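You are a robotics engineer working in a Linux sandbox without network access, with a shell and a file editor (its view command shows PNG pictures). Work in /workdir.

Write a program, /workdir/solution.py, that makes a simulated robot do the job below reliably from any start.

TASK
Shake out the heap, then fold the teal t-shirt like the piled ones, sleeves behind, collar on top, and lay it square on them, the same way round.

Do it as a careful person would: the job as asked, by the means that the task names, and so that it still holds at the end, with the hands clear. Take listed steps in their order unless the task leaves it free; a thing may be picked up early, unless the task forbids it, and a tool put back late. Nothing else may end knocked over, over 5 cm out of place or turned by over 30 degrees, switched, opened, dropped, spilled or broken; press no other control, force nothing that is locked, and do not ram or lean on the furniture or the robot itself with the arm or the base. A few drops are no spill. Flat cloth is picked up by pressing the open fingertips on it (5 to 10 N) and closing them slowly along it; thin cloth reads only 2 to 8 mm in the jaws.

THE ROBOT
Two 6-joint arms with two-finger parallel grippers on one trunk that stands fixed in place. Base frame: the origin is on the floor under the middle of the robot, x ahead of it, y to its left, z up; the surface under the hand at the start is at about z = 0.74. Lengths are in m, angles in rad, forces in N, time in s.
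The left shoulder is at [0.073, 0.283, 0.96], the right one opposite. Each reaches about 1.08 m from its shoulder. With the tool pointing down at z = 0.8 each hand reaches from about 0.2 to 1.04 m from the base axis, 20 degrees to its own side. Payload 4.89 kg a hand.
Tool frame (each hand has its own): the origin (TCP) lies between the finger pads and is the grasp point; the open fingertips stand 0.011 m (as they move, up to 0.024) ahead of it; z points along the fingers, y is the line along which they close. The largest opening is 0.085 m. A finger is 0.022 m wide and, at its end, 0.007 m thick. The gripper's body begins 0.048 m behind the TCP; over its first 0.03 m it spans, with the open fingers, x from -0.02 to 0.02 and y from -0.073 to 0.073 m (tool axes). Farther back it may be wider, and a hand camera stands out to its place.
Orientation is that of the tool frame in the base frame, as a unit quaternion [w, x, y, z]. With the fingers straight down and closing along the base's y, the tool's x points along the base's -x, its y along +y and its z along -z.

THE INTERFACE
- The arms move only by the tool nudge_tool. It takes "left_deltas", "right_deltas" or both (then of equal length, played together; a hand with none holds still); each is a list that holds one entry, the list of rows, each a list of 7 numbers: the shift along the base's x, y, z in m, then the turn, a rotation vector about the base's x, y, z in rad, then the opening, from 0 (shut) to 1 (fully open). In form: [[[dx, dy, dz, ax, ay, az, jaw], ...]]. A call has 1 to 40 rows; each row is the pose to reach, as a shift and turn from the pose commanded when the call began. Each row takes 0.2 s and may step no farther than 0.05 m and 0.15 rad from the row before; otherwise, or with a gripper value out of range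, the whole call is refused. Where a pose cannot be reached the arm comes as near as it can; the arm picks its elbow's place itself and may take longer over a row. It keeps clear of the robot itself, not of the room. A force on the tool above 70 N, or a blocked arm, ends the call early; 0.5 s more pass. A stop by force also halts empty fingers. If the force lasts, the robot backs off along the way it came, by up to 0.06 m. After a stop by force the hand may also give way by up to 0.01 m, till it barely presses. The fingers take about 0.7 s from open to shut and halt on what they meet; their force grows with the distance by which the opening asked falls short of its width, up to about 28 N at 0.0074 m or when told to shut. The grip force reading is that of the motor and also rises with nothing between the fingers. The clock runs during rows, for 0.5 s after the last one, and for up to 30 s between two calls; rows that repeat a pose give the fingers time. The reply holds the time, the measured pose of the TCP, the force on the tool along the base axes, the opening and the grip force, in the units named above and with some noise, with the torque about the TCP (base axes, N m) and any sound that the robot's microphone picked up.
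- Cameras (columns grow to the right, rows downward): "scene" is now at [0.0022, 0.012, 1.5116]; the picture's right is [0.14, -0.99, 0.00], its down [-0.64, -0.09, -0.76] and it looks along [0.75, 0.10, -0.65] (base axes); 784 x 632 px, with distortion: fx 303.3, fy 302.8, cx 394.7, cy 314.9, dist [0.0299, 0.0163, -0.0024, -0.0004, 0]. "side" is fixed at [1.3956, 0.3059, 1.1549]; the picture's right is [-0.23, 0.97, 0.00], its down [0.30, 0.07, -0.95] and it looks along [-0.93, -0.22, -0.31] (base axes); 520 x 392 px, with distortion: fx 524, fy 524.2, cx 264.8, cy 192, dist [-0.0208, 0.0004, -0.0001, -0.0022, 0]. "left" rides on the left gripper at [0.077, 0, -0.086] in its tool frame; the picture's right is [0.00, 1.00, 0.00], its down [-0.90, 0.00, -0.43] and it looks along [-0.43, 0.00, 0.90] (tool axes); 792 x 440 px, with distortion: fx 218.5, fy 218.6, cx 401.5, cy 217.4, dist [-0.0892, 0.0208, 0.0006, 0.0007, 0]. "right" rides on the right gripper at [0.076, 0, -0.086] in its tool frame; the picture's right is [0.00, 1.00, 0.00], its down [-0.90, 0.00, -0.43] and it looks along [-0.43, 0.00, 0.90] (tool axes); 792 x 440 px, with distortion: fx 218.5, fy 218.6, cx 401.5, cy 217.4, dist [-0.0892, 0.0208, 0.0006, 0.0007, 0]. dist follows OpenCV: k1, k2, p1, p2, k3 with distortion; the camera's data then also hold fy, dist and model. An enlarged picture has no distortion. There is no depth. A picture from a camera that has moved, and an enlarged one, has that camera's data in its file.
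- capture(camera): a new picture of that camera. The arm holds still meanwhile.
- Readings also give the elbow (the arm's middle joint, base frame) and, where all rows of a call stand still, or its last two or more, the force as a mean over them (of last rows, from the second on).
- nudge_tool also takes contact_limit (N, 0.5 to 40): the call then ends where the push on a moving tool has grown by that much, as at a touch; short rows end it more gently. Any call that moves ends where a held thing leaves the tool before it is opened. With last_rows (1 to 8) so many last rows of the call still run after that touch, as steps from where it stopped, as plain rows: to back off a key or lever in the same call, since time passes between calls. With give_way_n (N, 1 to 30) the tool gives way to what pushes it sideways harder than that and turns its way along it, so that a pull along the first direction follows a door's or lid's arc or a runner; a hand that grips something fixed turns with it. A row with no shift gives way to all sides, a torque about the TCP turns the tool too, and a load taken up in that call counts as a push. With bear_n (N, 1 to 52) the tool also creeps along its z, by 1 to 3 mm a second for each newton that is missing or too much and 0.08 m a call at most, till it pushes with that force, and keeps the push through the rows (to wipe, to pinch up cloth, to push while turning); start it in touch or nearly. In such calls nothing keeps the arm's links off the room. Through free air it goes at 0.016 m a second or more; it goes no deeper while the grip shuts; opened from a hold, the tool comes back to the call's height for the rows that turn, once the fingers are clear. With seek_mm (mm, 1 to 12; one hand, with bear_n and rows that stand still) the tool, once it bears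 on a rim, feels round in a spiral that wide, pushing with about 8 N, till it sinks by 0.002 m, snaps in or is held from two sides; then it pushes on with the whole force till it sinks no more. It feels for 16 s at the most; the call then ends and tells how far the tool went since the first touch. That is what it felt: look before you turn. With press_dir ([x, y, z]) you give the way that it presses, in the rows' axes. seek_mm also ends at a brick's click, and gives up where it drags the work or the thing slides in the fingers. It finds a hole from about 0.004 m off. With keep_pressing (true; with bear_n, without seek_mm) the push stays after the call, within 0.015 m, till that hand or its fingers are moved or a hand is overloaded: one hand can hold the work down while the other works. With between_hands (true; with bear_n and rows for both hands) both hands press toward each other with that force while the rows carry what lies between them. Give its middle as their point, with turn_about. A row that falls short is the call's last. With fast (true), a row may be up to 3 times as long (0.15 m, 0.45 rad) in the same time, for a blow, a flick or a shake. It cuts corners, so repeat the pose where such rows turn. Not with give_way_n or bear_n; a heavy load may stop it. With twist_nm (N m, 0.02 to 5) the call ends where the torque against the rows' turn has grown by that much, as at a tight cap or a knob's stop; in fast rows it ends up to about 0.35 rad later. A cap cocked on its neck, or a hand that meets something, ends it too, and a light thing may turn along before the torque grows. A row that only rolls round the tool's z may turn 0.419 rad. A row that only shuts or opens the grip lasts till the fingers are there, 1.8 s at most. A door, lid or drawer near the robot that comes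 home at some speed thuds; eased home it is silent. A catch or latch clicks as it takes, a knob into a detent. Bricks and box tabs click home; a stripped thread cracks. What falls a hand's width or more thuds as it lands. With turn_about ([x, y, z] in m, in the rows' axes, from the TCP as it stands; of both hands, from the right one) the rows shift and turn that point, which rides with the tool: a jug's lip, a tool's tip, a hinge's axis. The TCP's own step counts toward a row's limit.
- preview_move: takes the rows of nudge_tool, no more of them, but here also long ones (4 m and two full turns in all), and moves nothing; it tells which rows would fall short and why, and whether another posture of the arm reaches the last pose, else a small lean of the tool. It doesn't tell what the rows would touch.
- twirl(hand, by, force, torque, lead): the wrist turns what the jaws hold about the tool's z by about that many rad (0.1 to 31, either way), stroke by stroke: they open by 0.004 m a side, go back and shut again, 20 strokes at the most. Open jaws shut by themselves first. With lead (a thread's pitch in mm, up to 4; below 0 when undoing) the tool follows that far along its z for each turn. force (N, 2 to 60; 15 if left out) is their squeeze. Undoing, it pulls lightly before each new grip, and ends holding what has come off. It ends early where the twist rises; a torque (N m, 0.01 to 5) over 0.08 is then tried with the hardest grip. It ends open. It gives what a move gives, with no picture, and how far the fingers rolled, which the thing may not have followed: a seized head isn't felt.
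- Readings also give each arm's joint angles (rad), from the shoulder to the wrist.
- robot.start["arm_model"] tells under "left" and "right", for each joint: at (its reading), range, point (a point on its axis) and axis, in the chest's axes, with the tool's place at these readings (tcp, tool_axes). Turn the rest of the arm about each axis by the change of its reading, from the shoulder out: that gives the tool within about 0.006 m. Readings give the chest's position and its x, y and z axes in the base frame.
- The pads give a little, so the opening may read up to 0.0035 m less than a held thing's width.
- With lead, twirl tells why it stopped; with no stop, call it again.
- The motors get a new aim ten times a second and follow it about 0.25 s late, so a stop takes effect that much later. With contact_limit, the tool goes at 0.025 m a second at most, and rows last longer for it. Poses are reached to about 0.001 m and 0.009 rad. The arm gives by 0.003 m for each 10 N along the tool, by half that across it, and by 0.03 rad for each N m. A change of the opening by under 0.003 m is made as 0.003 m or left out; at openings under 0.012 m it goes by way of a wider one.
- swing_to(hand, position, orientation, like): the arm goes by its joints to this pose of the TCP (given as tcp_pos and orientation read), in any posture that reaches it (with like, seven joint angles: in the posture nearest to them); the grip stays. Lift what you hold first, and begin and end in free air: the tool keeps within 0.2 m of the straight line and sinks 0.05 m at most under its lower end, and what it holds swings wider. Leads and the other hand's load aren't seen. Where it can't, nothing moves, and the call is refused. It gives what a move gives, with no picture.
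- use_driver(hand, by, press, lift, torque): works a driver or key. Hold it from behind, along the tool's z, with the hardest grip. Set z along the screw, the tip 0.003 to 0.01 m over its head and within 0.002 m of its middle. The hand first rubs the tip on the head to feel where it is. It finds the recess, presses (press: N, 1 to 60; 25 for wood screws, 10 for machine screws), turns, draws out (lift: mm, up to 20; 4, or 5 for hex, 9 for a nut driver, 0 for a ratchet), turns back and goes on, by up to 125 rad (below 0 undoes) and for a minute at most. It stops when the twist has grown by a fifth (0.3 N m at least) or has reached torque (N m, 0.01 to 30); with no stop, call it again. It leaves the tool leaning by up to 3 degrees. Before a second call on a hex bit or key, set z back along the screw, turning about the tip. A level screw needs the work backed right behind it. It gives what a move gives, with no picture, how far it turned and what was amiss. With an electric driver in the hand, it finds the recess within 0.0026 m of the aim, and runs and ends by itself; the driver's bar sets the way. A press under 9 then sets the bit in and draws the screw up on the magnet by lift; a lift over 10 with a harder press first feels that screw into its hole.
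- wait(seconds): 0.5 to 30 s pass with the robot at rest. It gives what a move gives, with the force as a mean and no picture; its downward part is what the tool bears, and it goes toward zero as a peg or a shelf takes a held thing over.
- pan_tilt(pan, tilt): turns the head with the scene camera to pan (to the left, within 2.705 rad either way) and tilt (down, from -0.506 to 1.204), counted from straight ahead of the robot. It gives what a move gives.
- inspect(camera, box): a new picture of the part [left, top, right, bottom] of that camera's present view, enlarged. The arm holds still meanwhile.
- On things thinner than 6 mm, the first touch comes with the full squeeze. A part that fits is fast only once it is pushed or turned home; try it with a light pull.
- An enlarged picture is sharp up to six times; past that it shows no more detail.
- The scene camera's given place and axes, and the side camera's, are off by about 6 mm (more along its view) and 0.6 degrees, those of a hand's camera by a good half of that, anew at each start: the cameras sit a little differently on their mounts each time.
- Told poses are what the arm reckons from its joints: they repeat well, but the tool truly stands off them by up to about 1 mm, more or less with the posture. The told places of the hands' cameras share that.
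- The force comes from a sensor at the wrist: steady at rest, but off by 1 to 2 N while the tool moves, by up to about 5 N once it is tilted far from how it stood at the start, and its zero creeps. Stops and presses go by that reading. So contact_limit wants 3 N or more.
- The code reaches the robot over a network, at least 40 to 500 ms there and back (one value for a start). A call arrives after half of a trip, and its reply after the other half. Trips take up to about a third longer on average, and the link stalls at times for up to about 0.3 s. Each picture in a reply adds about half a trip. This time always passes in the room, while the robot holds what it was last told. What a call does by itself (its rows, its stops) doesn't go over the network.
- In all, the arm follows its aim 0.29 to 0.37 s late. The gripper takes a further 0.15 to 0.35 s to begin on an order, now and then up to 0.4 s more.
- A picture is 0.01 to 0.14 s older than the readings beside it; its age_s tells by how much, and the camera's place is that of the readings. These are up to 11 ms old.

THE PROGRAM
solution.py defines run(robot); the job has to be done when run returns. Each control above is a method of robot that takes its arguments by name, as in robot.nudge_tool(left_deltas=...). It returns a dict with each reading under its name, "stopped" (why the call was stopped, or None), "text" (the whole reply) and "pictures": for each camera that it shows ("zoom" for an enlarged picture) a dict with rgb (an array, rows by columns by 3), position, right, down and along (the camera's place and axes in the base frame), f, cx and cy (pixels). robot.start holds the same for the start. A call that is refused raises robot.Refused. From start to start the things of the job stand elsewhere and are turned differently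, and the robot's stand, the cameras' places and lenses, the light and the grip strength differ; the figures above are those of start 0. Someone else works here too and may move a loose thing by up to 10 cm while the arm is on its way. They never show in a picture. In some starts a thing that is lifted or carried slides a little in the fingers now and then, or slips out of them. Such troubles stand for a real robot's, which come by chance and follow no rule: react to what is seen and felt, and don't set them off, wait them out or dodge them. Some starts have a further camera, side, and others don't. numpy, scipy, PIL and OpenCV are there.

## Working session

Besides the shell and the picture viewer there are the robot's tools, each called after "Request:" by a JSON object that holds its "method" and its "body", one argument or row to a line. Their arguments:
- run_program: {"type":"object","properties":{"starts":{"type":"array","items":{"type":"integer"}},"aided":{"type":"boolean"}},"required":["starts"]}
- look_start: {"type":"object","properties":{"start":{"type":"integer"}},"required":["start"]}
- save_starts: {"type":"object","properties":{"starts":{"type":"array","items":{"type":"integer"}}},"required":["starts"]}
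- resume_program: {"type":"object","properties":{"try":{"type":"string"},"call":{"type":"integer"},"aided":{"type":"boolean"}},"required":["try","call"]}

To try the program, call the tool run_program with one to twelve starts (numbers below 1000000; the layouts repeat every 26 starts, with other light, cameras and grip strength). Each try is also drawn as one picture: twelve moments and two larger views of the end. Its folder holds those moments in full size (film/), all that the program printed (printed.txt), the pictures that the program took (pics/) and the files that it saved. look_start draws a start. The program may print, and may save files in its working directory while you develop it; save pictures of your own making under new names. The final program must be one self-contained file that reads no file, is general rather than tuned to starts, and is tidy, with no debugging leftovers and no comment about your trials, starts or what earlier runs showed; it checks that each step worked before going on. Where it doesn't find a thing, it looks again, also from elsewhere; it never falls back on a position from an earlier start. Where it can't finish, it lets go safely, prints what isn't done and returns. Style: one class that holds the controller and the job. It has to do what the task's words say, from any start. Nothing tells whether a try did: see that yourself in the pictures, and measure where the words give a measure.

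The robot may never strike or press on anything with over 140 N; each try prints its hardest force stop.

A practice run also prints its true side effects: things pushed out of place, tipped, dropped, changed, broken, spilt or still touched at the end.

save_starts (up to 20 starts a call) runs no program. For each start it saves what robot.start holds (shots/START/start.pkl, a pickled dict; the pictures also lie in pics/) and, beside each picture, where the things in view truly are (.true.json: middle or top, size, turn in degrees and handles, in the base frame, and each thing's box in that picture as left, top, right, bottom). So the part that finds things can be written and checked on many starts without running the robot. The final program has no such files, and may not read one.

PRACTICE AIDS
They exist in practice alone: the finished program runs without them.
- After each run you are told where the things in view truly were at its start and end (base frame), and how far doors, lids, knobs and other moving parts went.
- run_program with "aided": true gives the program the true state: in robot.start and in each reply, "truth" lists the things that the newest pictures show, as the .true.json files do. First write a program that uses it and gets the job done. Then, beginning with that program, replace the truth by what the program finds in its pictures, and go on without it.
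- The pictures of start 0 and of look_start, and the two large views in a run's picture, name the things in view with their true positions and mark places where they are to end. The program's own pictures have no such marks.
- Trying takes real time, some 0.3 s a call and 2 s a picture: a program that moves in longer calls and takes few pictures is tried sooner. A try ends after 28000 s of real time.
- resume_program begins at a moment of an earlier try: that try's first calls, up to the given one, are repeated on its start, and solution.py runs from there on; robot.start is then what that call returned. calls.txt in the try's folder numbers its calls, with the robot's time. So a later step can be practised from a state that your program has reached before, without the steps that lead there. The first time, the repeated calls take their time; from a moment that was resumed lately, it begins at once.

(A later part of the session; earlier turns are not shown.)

View /workdir/view/b.png

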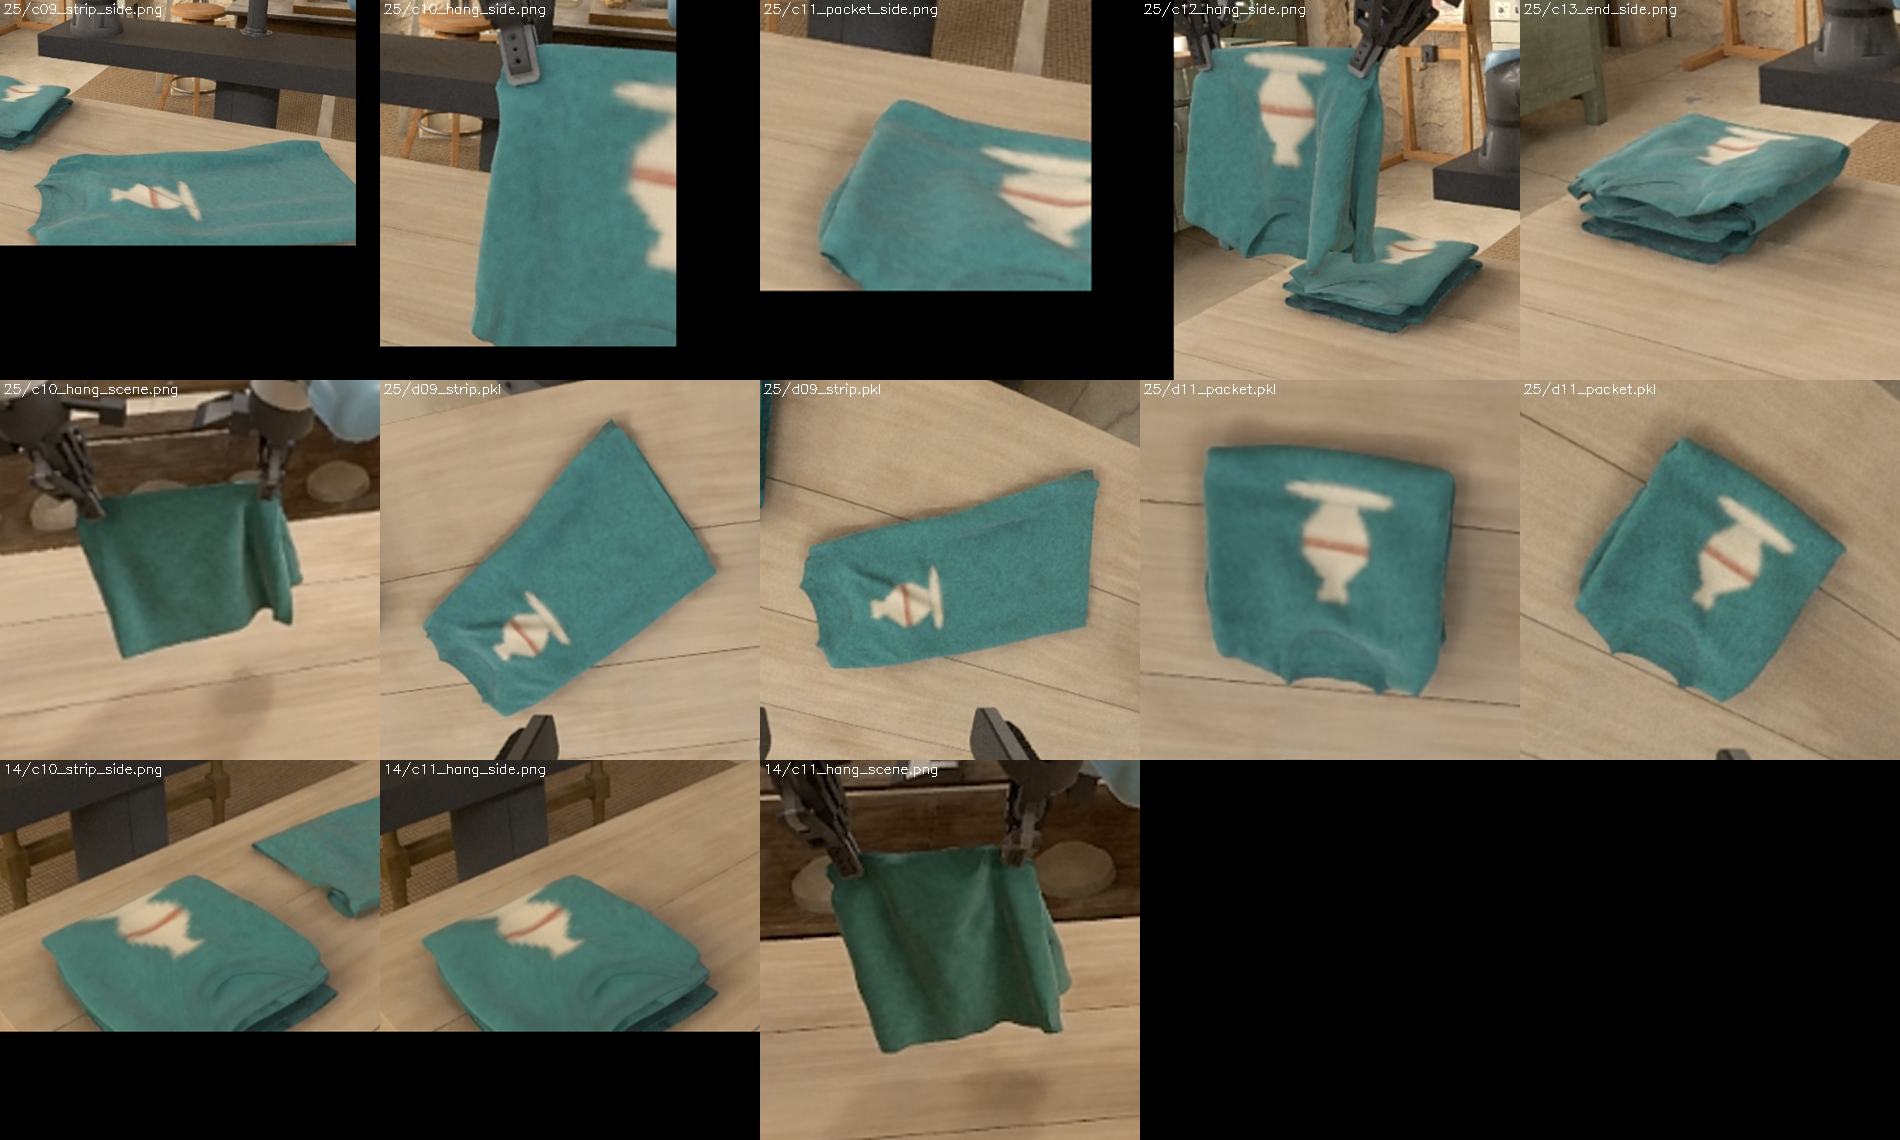

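View /workdir/view/a.png

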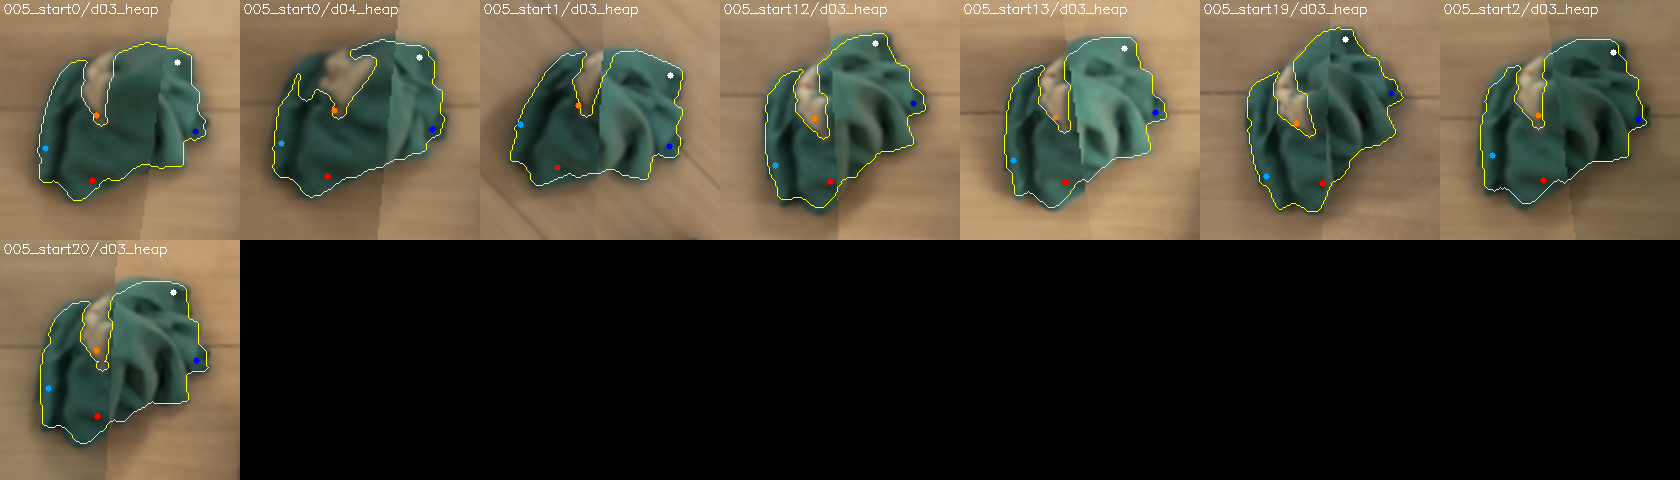

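```bash
cd /workdir; ls -la . dev tools runs | head -100; wc -l dev/core.py dev/dbg.py solution.py
```

```text
.:
total 44
drwxr-xr-x  9 agent agent 4096 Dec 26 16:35 .
drwxr-xr-x 22 root  root  4096 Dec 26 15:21 ..
drwxr-xr-x  3 agent agent 4096 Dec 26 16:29 dev
drwxr-xr-x  2 agent agent 4096 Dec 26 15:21 pics
drwxr-xr-x 34 agent agent 4096 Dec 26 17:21 runs
drwxr-xr-x 28 agent agent 4096 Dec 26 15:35 shots
-rw-r--r--  1 agent agent 4398 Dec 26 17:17 solution.py
drwxr-xr-x  3 agent agent 4096 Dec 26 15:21 start0
drwxr-xr-x  2 agent agent 4096 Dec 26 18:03 tools
drwxr-xr-x  2 agent agent 4096 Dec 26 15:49 view

dev:
total 120
drwxr-xr-x 3 agent agent  4096 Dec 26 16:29 .
drwxr-xr-x 9 agent agent  4096 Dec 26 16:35 ..
drwxr-xr-x 2 agent agent  4096 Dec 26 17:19 __pycache__
-rw-r--r-- 1 agent agent 19451 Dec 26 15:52 base.py
-rw-r--r-- 1 agent agent 19451 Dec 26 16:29 base_old.py
-rw-r--r-- 1 agent agent 49495 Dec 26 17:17 core.py
-rw-r--r-- 1 agent agent  2913 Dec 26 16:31 dbg.py
-rw-r--r-- 1 agent agent   985 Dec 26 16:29 keys.pkl
-rw-r--r-- 1 agent agent  6407 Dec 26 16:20 layouts.pkl

runs:
total 136
drwxr-xr-x 34 agent agent 4096 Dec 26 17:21 .
drwxr-xr-x  9 agent agent 4096 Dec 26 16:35 ..
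drwxr-xr-x  4 agent agent 4096 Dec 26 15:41 003_start19
drwxr-xr-x  4 agent agent 4096 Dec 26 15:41 003_start2
drwxr-xr-x  4 agent agent 4096 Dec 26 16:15 004_start12
drwxr-xr-x  4 agent agent 4096 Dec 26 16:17 004_start13
drwxr-xr-x  4 agent agent 4096 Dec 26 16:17 004_start19
drwxr-xr-x  4 agent agent 4096 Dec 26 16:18 004_start2
drwxr-xr-x  4 agent agent 4096 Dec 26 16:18 004_start22
drwxr-xr-x  4 agent agent 4096 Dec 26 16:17 004_start3
drwxr-xr-x  4 agent agent 4096 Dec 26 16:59 005_start0
drwxr-xr-x  4 agent agent 4096 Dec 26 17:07 005_start1
drwxr-xr-x  4 agent agent 4096 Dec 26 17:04 005_start12
drwxr-xr-x  4 agent agent 4096 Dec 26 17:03 005_start13
drwxr-xr-x  4 agent agent 4096 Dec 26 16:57 005_start19
drwxr-xr-x  4 agent agent 4096 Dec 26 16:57 005_start2
drwxr-xr-x  4 agent agent 4096 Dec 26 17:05 005_start20
drwxr-xr-x  4 agent agent 4096 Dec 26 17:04 005_start22
drwxr-xr-x  4 agent agent 4096 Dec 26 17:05 005_start23
drwxr-xr-x  4 agent agent 4096 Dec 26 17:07 005_start3
drwxr-xr-x  4 agent agent 4096 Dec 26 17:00 005_start5
drwxr-xr-x  4 agent agent 4096 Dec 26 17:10 005_start9
drwxr-xr-x  4 agent agent 4096 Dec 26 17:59 006_start12
drwxr-xr-x  4 agent agent 4096 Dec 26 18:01 006_start14
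drwxr-xr-x  4 agent agent 4096 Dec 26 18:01 006_start15
drwxr-xr-x  4 agent agent 4096 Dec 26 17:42 006_start18
drwxr-xr-x  4 agent agent 4096 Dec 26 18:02 006_start19
drwxr-xr-x  4 agent agent 4096 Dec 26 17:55 006_start20
drwxr-xr-x  4 agent agent 4096 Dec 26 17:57 006_start21
drwxr-xr-x  4 agent agent 4096 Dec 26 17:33 006_start22
drwxr-xr-x  4 agent agent 4096 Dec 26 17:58 006_start24
drwxr-xr-x  4 agent agent 4096 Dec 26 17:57 006_start25
drwxr-xr-x  4 agent agent 4096 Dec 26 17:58 006_start7
drwxr-xr-x  4 agent agent 4096 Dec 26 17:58 006_start8

tools:
total 72
drwxr-xr-x 2 agent agent 4096 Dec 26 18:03 .
drwxr-xr-x 9 agent agent 4096 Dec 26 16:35 ..
-rw-r--r-- 1 agent agent 1415 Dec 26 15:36 cam.py
-rw-r--r-- 1 agent agent  987 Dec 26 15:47 col.py
-rw-r--r-- 1 agent agent  973 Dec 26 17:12 crop.py
-rw-r--r-- 1 agent agent 2265 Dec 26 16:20 feas.py
-rw-r--r-- 1 agent agent  633 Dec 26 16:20 layouts.py
-rw-r--r-- 1 agent agent 1191 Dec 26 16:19 meas.py
-rw-r--r-- 1 agent agent 2664 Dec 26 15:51 mock.py
-rw-r--r-- 1 agent agent 2670 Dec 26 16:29 offline.py
-rw-r--r-- 1 agent agent  774 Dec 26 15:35 ov.py
-rw-r--r-- 1 agent agent  515 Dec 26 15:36 ov2.py
-rw-r--r-- 1 agent agent 1256 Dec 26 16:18 sheet.py
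-rw-r--r-- 1 agent agent  745 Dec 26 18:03 show.py
-rw-r--r-- 1 agent agent 3429 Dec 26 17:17 synth.py
-rw-r--r-- 1 agent agent  452 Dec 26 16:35 t_clear.py
-rw-r--r-- 1 agent agent  739 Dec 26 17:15 t_fit.py
-rw-r--r-- 1 agent agent 1611 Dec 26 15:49 t_table.py
  913 dev/core.py
   40 dev/dbg.py
   76 solution.py
 1029 total
```

```bash
cd /workdir; sed -n 1,420p dev/core.py
```

```text
"""Shakes out a heaped t-shirt, folds it like the piled ones and lays it on them."""

import re

import cv2
import numpy as np
from scipy import ndimage, optimize
from scipy.spatial.transform import Rotation

HANDS = ("left", "right")
OTHER = {"left": "right", "right": "left"}
SIDE = {"left": 1, "right": -1}
UP = np.array([0.0, 0.0, 1.0])
DOWN = Rotation.from_quat([0, 1, 0, 0])

# The map of the table: size of a cell, place of the first cell, number of cells along x and y.
CELL = 0.0025
ORIGIN = np.array([0.1, -1.1])
GRID = (540, 900)

# The flat t-shirt, from the middle of its neck: x to the side, y toward the collar.
SLEEVE = np.array([0.272, -0.108])
HEM = np.array([0.172, -0.45])
HALF_OUTLINE = np.array([(0, 0), (0.04, 0.002), (0.055, 0.012), (0.072, -0.003), (0.15, -0.032), SLEEVE,
                         (0.222, -0.19), (0.175, -0.175), HEM, (0, HEM[1])])
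OUTLINE = np.vstack([HALF_OUTLINE, HALF_OUTLINE[-2:0:-1] * [-1, 1]])
PRINT = np.array([0.0, -0.165])
MIDDLE = np.array([0.0, -0.2])

SPLAY = 0.17


def unit(v):
    v = np.asarray(v, float)
    return v / max(np.linalg.norm(v), 1e-9)


def heading(a):
    return np.array([np.cos(a), np.sin(a)])


def angle_of(v):
    return np.arctan2(v[1], v[0])


def across(v):
    return np.array([-v[1], v[0]])


def axes_at(a):
    return np.array([heading(a), across(heading(a))])


def wrap(a, period=2 * np.pi):
    return (a + period / 2) % period - period / 2


def norm(v):
    return np.linalg.norm(v, axis=-1)


class ShirtFolder:
    """A pose is [x, y, z, yaw, lean x, lean y, jaw]; the lean is the fingers' tilt from straight down."""

    P = dict(jaw=0.55, force=7.0, wiggle=0.001, lean2=0.0, lean3=0.0, reverse=0.04, slant=0.01, grip=0.118, taut=0.003, taut3=0.003, top=0.243,
             inset=0.02, back=[(0.05, 0.06)], rise=0.0, skew=0.0, fling=False, speed=0.4, shakes=2, hold="side", perp=True)

    def __init__(self, robot):
        self.robot = robot
        self.state = robot.start
        self.table_z = 0.74
        self.jaw = {h: 1.0 for h in HANDS}
        self.arms = {h: self.read_arm(h) for h in HANDS}
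        self.cells = np.stack(np.meshgrid(*map(np.arange, GRID), indexing="ij"), -1) * CELL + ORIGIN
        self.pattern = self.signed_distance(self.fill(OUTLINE + self.cells[GRID[0] // 2, GRID[1] // 2]))
        self.pictures = {}
        self.pile = None

    def note(self, *a, **k):
        pass

    # ------------------------------------------------------------------ the arms

    def read_arm(self, hand):
        model = self.state["arm_model"][hand]
        point = np.array(model["point"])
        normal = np.array(model["axis"][1])

        def span(a, b):
            d = point[b] - point[a]
            return norm(d - normal * (d @ normal))

        return dict(base=point[0] + self.state["chest position"], upper=span(1, 3), fore=span(3, 4),
                    offset=(point[5] - point[0]) @ normal, wrist=abs((point[6] - point[5]) @ model["axis"][5]),
                    tool=abs((model["tcp"] - point[5]) @ model["axis"][6]))

    @staticmethod
    def rotation(pose):
        return Rotation.from_rotvec([pose[5], -pose[4], 0]) * Rotation.from_rotvec([0, 0, pose[3]]) * DOWN

    def bearing(self, hand, xy):
        """The direction in which the arm points when its hand is over xy."""
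        arm = self.arms[hand]
        d = np.asarray(xy)[:2] - arm["base"][:2]
        return angle_of(d) - np.arcsin(np.clip(arm["offset"] / max(norm(d), 1e-6), -1, 1))

    def pose(self, hand):
        w, x, y, z = self.state[hand + "_orientation"]
        turn = Rotation.from_quat([x, y, z, w])
        axis = turn.apply(UP)
        lean = unit(axis[:2]) * np.arccos(np.clip(-axis[2], -1, 1))
        yaw = (Rotation.from_rotvec([lean[1], -lean[0], 0]).inv() * turn * DOWN.inv()).as_rotvec()[2]
        position = np.array(self.state[hand + "_tcp_pos"])
        ahead = self.bearing(hand, position - axis * self.arms[hand]["tool"])
        return np.array([*position, ahead + wrap(yaw - ahead), *lean, self.jaw[hand]])

    def solve(self, hand, pose):
        """The reach to spare at a pose (below 0 if there is none), and balls that fill the arm's links."""
        arm = self.arms[hand]
        tx, ty, tz = self.rotation(pose).as_matrix().T
        tcp, base, upper, fore = pose[:3], arm["base"], arm["upper"], arm["fore"]
        flange = tcp - arm["tool"] * tz
        ahead = self.bearing(hand, flange)
        radial = np.append(heading(ahead), 0)
        normal = np.array([-radial[1], radial[0], 0])
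        side = normal * arm["offset"]
        link = unit(np.cross(tz, normal))
        wrist = flange - arm["wrist"] * link - side
        out, high = (wrist - base) @ radial, (wrist - base)[2]
        length = np.hypot(out, high)
        bend = np.arccos(np.clip((upper ** 2 + length ** 2 - fore ** 2) / (2 * upper * length), -1, 1))
        rise = np.arctan2(high, out) + bend
        elbow = base + upper * (np.cos(rise) * radial + np.sin(rise) * UP)
        roll = np.arctan2(np.cross(link, tx) @ tz, -link @ tx)
        spare = min(upper + fore - 0.012 - length, out - 0.12, 0.92 - abs(tz @ normal),
                    2.98 - max(abs(roll), abs(pose[3] - ahead)))
        spread = (0.03 + 0.025 * pose[6]) * ty
        tips = (0.004 + 0.0425 * pose[6]) * ty
        links = [(base, base + 1.25 * side, 0.07), (base + side, elbow + side, 0.062),
                 (elbow + 1.25 * side, elbow, 0.07), (elbow, wrist, 0.052),
                 (wrist - 0.1 * side, wrist + side, 0.05), (wrist + side - 0.02 * link, flange, 0.05),
                 (flange - 0.015 * tz, tcp - 0.088 * tz, 0.044),
                 (tcp - 0.08 * tz, tcp + 0.077 * tx - 0.086 * tz, 0.025)]
        for sign in (1, -1):
            links += [(tcp - 0.1 * tz + 0.4 * sign * spread, tcp - 0.05 * tz + sign * spread, 0.024),
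                      (tcp - 0.04 * tz + sign * tips, tcp + 0.005 * tz + sign * tips, 0.014)]
        a, b, radius = map(np.array, zip(*links))
        centres = a[:, None] + np.linspace(0, 1, 8)[:, None] * (b - a)[:, None]
        return spare, np.c_[centres.reshape(-1, 3), np.repeat(radius, 8)]

    def clearance(self, poses):
        """The gap between the two arms; a hand without a pose is taken where it is."""
        a, b = (self.solve(h, poses[h] if h in poses else self.pose(h))[1] for h in HANDS)
        return (norm(a[:, None, :3] - b[None, :, :3]) - a[:, None, 3] - b[None, :, 3]).min()

    def aim(self, hand, xy, height, yaw=None, lean=(0, 0), jaw=None):
        """A pose at a height over the table, leaning outward by as much more as the arm's reach needs."""
        ahead = self.bearing(hand, xy)
        yaw = ahead if yaw is None else np.clip(yaw, ahead - 2.85, ahead + 2.85)
        outward = unit(xy - self.arms[hand]["base"][:2])
        jaw = self.jaw[hand] if jaw is None else jaw
        best = None
        for more in np.arange(0, min(1.35, 0.6 + 4 * height) - outward @ lean, 0.05).tolist() or [0]:
            pose = np.array([*xy, self.table_z + height, yaw, *(lean + outward * more), jaw])
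            spare = self.solve(hand, pose)[0]
            if spare > 0.005:
                return pose
            if best is None or spare > best[0] + 1e-3:
                best = spare, pose
        return best[1]

    @staticmethod
    def raised(pose, by, jaw=None):
        return np.array([pose[0], pose[1], pose[2] + by, *pose[3:6], pose[6] if jaw is None else jaw])

    # -------------------------------------------------------------------- moving

    def call(self, name, **arguments):
        reply = getattr(self.robot, name)(**arguments)
        if "left_tcp_pos" in reply:
            self.state = reply
        return reply

    def route(self, legs):
        """Turns legs (goals by hand, speed in m/s, least number of rows) into one pose a row for each hand."""
        here = {h: self.pose(h) for h in HANDS if any(h in leg[0] for leg in legs)}
        paths = {h: [] for h in here}
        for goals, speed, *least in legs:
            steps = {h: goals[h] - here[h] if h in goals else np.zeros(7) for h in here}
            rate = np.clip(speed * 0.56, 0.12, 0.38)
            rows = max(max(norm(d[:3]) / (0.2 * speed), norm(d[3:6]) / rate) for d in steps.values())
            rows = max(int(np.ceil(rows - 1e-6)), 1, *least)
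            for h, step in steps.items():
                paths[h] += [here[h] + step * (k + 1) / rows for k in range(rows)]
                here[h] = here[h] + step
        return paths

    def move(self, *legs, **options):
        """Plays the legs; raises RuntimeError if the robot stops them unasked or stays well short of them."""
        if any(leg[1] > 0.22 for leg in legs):
            options["fast"] = True
        paths = {hand: np.array(path) for hand, path in self.route(legs).items()}
        done, count = 0, max(map(len, paths.values()))
        while done < count:
            for hand, path in paths.items():
                start = self.pose(hand)
                rows, turn = [], np.zeros(3)
                for pose in path[done:done + 40]:
                    short = (self.rotation(pose) * self.rotation(start).inv()).as_rotvec()
                    turn = min((short, short - 2 * np.pi * unit(short)), key=lambda t: norm(t - turn))
                    rows.append(np.r_[pose[:3] - start[:3], turn, np.clip(pose[6], 0, 1)].tolist())
                options[hand + "_deltas"] = [rows]
            reply = self.call("nudge_tool", **options)
            cut = re.search(r"row (\d+)", reply["text"]) if reply["stopped"] or "out of reach" in reply["text"] else None
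            done += int(cut[1]) if cut else len(rows)
            self.jaw.update({hand: path[done - 1, 6] for hand, path in paths.items()})
            if reply["stopped"]:
                if "contact_limit" in options:
                    return
                raise RuntimeError(reply["stopped"])
            if cut:
                if max(norm(self.pose(hand)[:3] - path[done - 1, :3]) for hand, path in paths.items()) > 0.04:
                    raise RuntimeError("a hand could not reach its place")
                return self.move(*[({h: p[k] for h, p in paths.items()}, 0.7 if "fast" in options else 0.22) for k in range(done, count)],
                                 **{k: v for k, v in options.items() if "deltas" not in k}) if done < count else None

    # ------------------------------------------------------------------- the map

    @staticmethod
    def to_cell(xy):
        return (np.asarray(xy)[..., :2] - ORIGIN) / CELL

    def sample(self, layer, xy):
        i, j = np.moveaxis(np.round(self.to_cell(xy)).astype(int), -1, 0)
        return layer[i.clip(0, GRID[0] - 1), j.clip(0, GRID[1] - 1)]

    def fill(self, polygon):
        mask = np.zeros(GRID, np.uint8)
        cv2.fillPoly(mask, [np.round(self.to_cell(polygon)[:, ::-1] * 8).astype(np.int32)], 1, shift=3)
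        return mask > 0

    @staticmethod
    def distance_from(mask):
        return cv2.distanceTransform((~mask).astype(np.uint8), cv2.DIST_L2, 5) * CELL

    def signed_distance(self, mask):
        return self.distance_from(mask) - self.distance_from(~mask) + np.where(mask, CELL / 2, -CELL / 2)

    @staticmethod
    def morph(mask, operation, size):
        return cv2.morphologyEx(mask.astype(np.uint8), operation,
                                cv2.getStructuringElement(cv2.MORPH_ELLIPSE, (size, size))) > 0

    @staticmethod
    def blobs(mask, least):
        """The connected parts of a mask that have at least this area, holes filled, the largest first."""
        outlines = cv2.findContours(mask.astype(np.uint8), cv2.RETR_EXTERNAL, cv2.CHAIN_APPROX_NONE)[0]
        return [cv2.drawContours(np.zeros(GRID, np.uint8), [o], -1, 1, -1) > 0
                for o in sorted(outlines, key=cv2.contourArea, reverse=True) if cv2.contourArea(o) * CELL ** 2 >= least]

    @staticmethod
    def rim(mask):
        outlines = cv2.findContours(mask.astype(np.uint8), cv2.RETR_EXTERNAL, cv2.CHAIN_APPROX_NONE)[0]
        return max(outlines, key=len)[:, 0, ::-1] * CELL + ORIGIN

    # -------------------------------------------------------------------- seeing

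    @staticmethod
    def project(picture, points):
        d = points - picture["position"]
        depth = d @ picture["along"]
        safe = np.maximum(depth, 0.005)
        x, y = d @ picture["right"] / safe, d @ picture["down"] / safe
        k1, k2, p1, p2, k3 = picture.get("dist", np.zeros(5))
        r2 = np.minimum(x * x + y * y, 5.0)
        gain = 1 + r2 * (k1 + r2 * (k2 + r2 * k3))
        u = x * gain + 2 * p1 * x * y + p2 * (r2 + 2 * x * x)
        v = y * gain + 2 * p2 * x * y + p1 * (r2 + 2 * y * y)
        return picture["f"] * u + picture["cx"], picture.get("fy", picture["f"]) * v + picture["cy"], depth

    def photo(self, camera):
        return self.with_arms(self.call("capture", camera=camera)["pictures"][camera])

    def with_arms(self, picture):
        """Adds to a picture the mask of what the arms hide in it."""
        hidden = np.zeros(picture["rgb"].shape[:2], np.uint8)
        cos, sin = heading(np.linspace(0, 2 * np.pi, 12, endpoint=False))[..., None]
        balls = np.vstack([self.solve(h, self.pose(h))[1] for h in HANDS])
        sight = balls[:, :3] - picture["position"]
        a = np.cross(sight, [0.3, 0.5, 0.8])
        b = np.cross(sight, a)
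        rings = cos * (a / (norm(a)[:, None] + 1e-9))[:, None] + sin * (b / (norm(b)[:, None] + 1e-9))[:, None]
        spots = np.stack(self.project(picture, balls[:, None, :3] + 1.15 * balls[:, None, 3:] * rings), -1)
        for link, distance in zip(spots.reshape(-1, 8, 12, 3), norm(sight).reshape(-1, 8)):
            for k in range(7 if distance.min() > 0.03 else 0):
                outline = link[k:k + 2].reshape(-1, 3)
                outline = outline[outline[:, 2] > 0.006, :2].clip(-3000, 3000).astype(np.int32)
                if len(outline) > 2:
                    cv2.fillConvexPoly(hidden, cv2.convexHull(outline), 1)
        return dict(picture, hidden=cv2.dilate(hidden, np.ones((7, 7), np.uint8)))

    def from_above(self, picture, z):
        """The picture laid on the level z: its colours in the map's cells, and which cells it shows."""
        nodes = self.cells[::4, ::4] + 1.5 * CELL
        fields = self.project(picture, np.dstack([nodes, np.full(nodes.shape[:2], z)]))
        u, v, depth = (cv2.resize(f.astype(np.float32), GRID[::-1]) for f in fields)
        colours = cv2.remap(picture["rgb"], u, v, cv2.INTER_LINEAR)
        hidden = cv2.remap(picture["hidden"], u, v, cv2.INTER_NEAREST, borderValue=1)
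        return cv2.GaussianBlur(colours.astype(np.float32), (0, 0), 0.7), (hidden == 0) & (depth > 0.02)

    @staticmethod
    def is_teal(colours):
        r, g, b = np.moveaxis(colours + 1, -1, 0)
        return (g > 1.12 * r + 1) & (b > 0.85 * r + 1) & (g > 0.97 * b)

    def chart(self, z):
        """Where the newest pictures show teal cloth on the level z, and where the red band of its print."""
        shown, bare, teal, red = (np.zeros(GRID, bool) for _ in range(4))
        for camera, picture in self.pictures.items():
            colours, seen = self.from_above(picture, z)
            if camera == "scene":
                seen &= ~shown
            cloth = seen & self.is_teal(colours)
            lit = seen & ~cloth & (colours[..., 0] > 35)
            near = lit & (self.distance_from(self.morph(cloth, cv2.MORPH_OPEN, 7)) < 0.1)
            if near.sum() > 200:
                redness = colours[..., 0] / (colours[..., 1] + 1)
                red |= near & (redness > 1.17 * np.median(redness[near]))
            bare |= lit
            teal |= cloth
            shown |= seen
        return self.morph(self.morph(teal & ~bare, cv2.MORPH_OPEN, 3), cv2.MORPH_CLOSE, 3), red

    def print_in(self, outline, teal, red):
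        """The gaps in the teal inside an outline that are the print: enclosed by cloth, or with the red band."""
        gaps, count = ndimage.label(self.morph(outline & ~teal, cv2.MORPH_OPEN, 3))
        inner = self.morph(outline, cv2.MORPH_ERODE, 3)
        labels = np.arange(1, count + 1)
        size, banded, exposed = (ndimage.sum_labels(m, gaps, labels) for m in (gaps > 0, red, ~inner))
        return np.isin(gaps, labels[(size > 30) & ((banded > 12) | (exposed == 0))])

    def lookout(self, hand, spot, height):
        """A pose from which the hand's camera looks down on a spot."""
        base = self.arms[hand]["base"][:2]
        spot = base + unit(spot - base) * max(norm(spot - base), 0.36)
        for back in np.arange(0, 1.0, 0.02):
            xy = spot + unit(base - spot) * back
            lean = unit(spot - xy) * min(0.7, 0.8 * np.arctan2(back, height))
            pose = np.array([*xy, self.table_z + height, self.bearing(hand, xy), *lean, 1.0])
            if self.solve(hand, pose)[0] > 0.01:
                break
        return pose

    def aside(self, hand, *poses):
        """A pose for an idle hand that keeps it clear of these poses of the other one."""
        for turn in np.arange(-0.2, 1.3, 0.15):
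            pose = self.lookout(hand, self.arms[hand]["base"][:2] + 0.55 * heading(SIDE[hand] * turn), 0.4)
            if min(self.clearance({hand: pose, OTHER[hand]: p}) for p in poses) > 0.12:
                break
        return pose

    def look(self, spot, hands=HANDS, before=(), apart=0.15, height=0.4):
        """Brings the free hands over a spot and takes pictures with their cameras and the head's."""
        side = across(unit(spot))
        for more in np.arange(0, 0.5, 0.03):
            poses = {h: self.lookout(h, spot + side * SIDE[h] * (apart + more), height) for h in hands}
            if self.clearance(poses) > 0.05:
                break
        self.move(*before, (poses, 0.6))
        self.pictures = {camera: self.photo(camera) for camera in (*hands, "scene")}

    # ----------------------------------------------------------- table and pile

    def find_table(self, picture, things):
        """Grows a rectangle from the things on the table out to where the wood ends; maps the free wood."""
        colours, seen = self.from_above(picture, self.table_z)
        gap = self.distance_from(things)
        seen &= gap > 0.015
        tone = np.log(cv2.GaussianBlur(colours, (0, 0), 0.8) + 8)
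        wood = np.median(tone[seen & (gap < 0.1)], axis=0)
        grey = tone.mean(-1)
        tint = np.abs(tone[..., 0] - tone[..., 1] - wood[0] + wood[1])
        near = self.morph(seen & (gap < 0.3), cv2.MORPH_ERODE, 7) & (np.abs(cv2.blur(grey, (9, 9)) - wood.mean()) < 0.4)
        slope = (cv2.Sobel(grey, cv2.CV_32F, 0, 1) + 1j * cv2.Sobel(grey, cv2.CV_32F, 1, 0))[near]
        axes = axes_at(np.angle(np.sum(np.minimum(np.abs(slope), 0.5) ** 2 * np.exp(4j * np.angle(slope)))) / 4)
        middle = self.cells[things].mean(0) @ axes.T
        limits = np.array([middle - 0.15, middle + 0.15]).T
        other = (tint > 0.1) | (np.abs(grey - wood.mean()) > 0.55)
        for axis, end in [(0, 0), (0, 1), (1, 0), (1, 1)] * 3:
            out = middle[axis] + (2 * end - 1) * np.arange(0.0, 1.3, 0.005)
            along = np.linspace(limits[1 - axis, 0] + 0.02, limits[1 - axis, 1] - 0.02, 60)
            spots = out[:, None, None] * axes[axis] + along[None, :, None] * axes[1 - axis]
            inside = ((self.to_cell(spots) >= 0) & (self.to_cell(spots) < GRID)).all(-1)
            known = self.sample(seen, spots) & inside
            known = known[4:] & known[:-4]
            level = self.sample(grey, spots)
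            change = (np.abs(level[4:] - level[:-4]) > 0.13) | self.sample(other, spots)[4:]
            edge = ((change & known).sum(1) > 0.6 * known.sum(1)) & (known.sum(1) >= 8)
            edge = ndimage.minimum_filter1d(edge, 3, origin=-1) | ~inside[4:].any(1)
            limits[axis, end] = out[np.argmax(edge) + 3] if edge.any() else out[-1]
        local = self.cells @ axes.T
        self.table = np.minimum(local - limits[:, 0], limits[:, 1] - local).min(-1)
        self.clutter = self.morph(seen & (gap > 0.06) & (self.table > 0.02) & (tint > 0.2), cv2.MORPH_OPEN, 7)

    def box_of(self, mask, motif):
        """The rectangle round a folded shirt: its middle, width, length and the direction of its collar."""
        (y, x), _, degrees = cv2.minAreaRect((self.rim(mask)[:, ::-1] * 1000).astype(np.float32))
        away = np.array([x, y]) / 1000 - self.cells[motif].mean(0)
        turn = angle_of(away) + wrap(-np.radians(degrees) - angle_of(away), np.pi / 2)
        local = self.cells[mask] @ axes_at(turn).T
        low, high = np.percentile(local, [2, 98], axis=0)
        length, width = (high - low) / 0.96
        return dict(middle=(low + high) / 2 @ axes_at(turn), width=width, length=length, turn=turn,
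                    filled=mask.sum() * CELL ** 2 / (width * length))

    def find_pile(self, z, near=None):
        """The well-filled teal rectangle with a print on it, on the level z."""
        teal, red = self.chart(z)
        boxes = []
        for blob in self.blobs(teal, 0.02):
```

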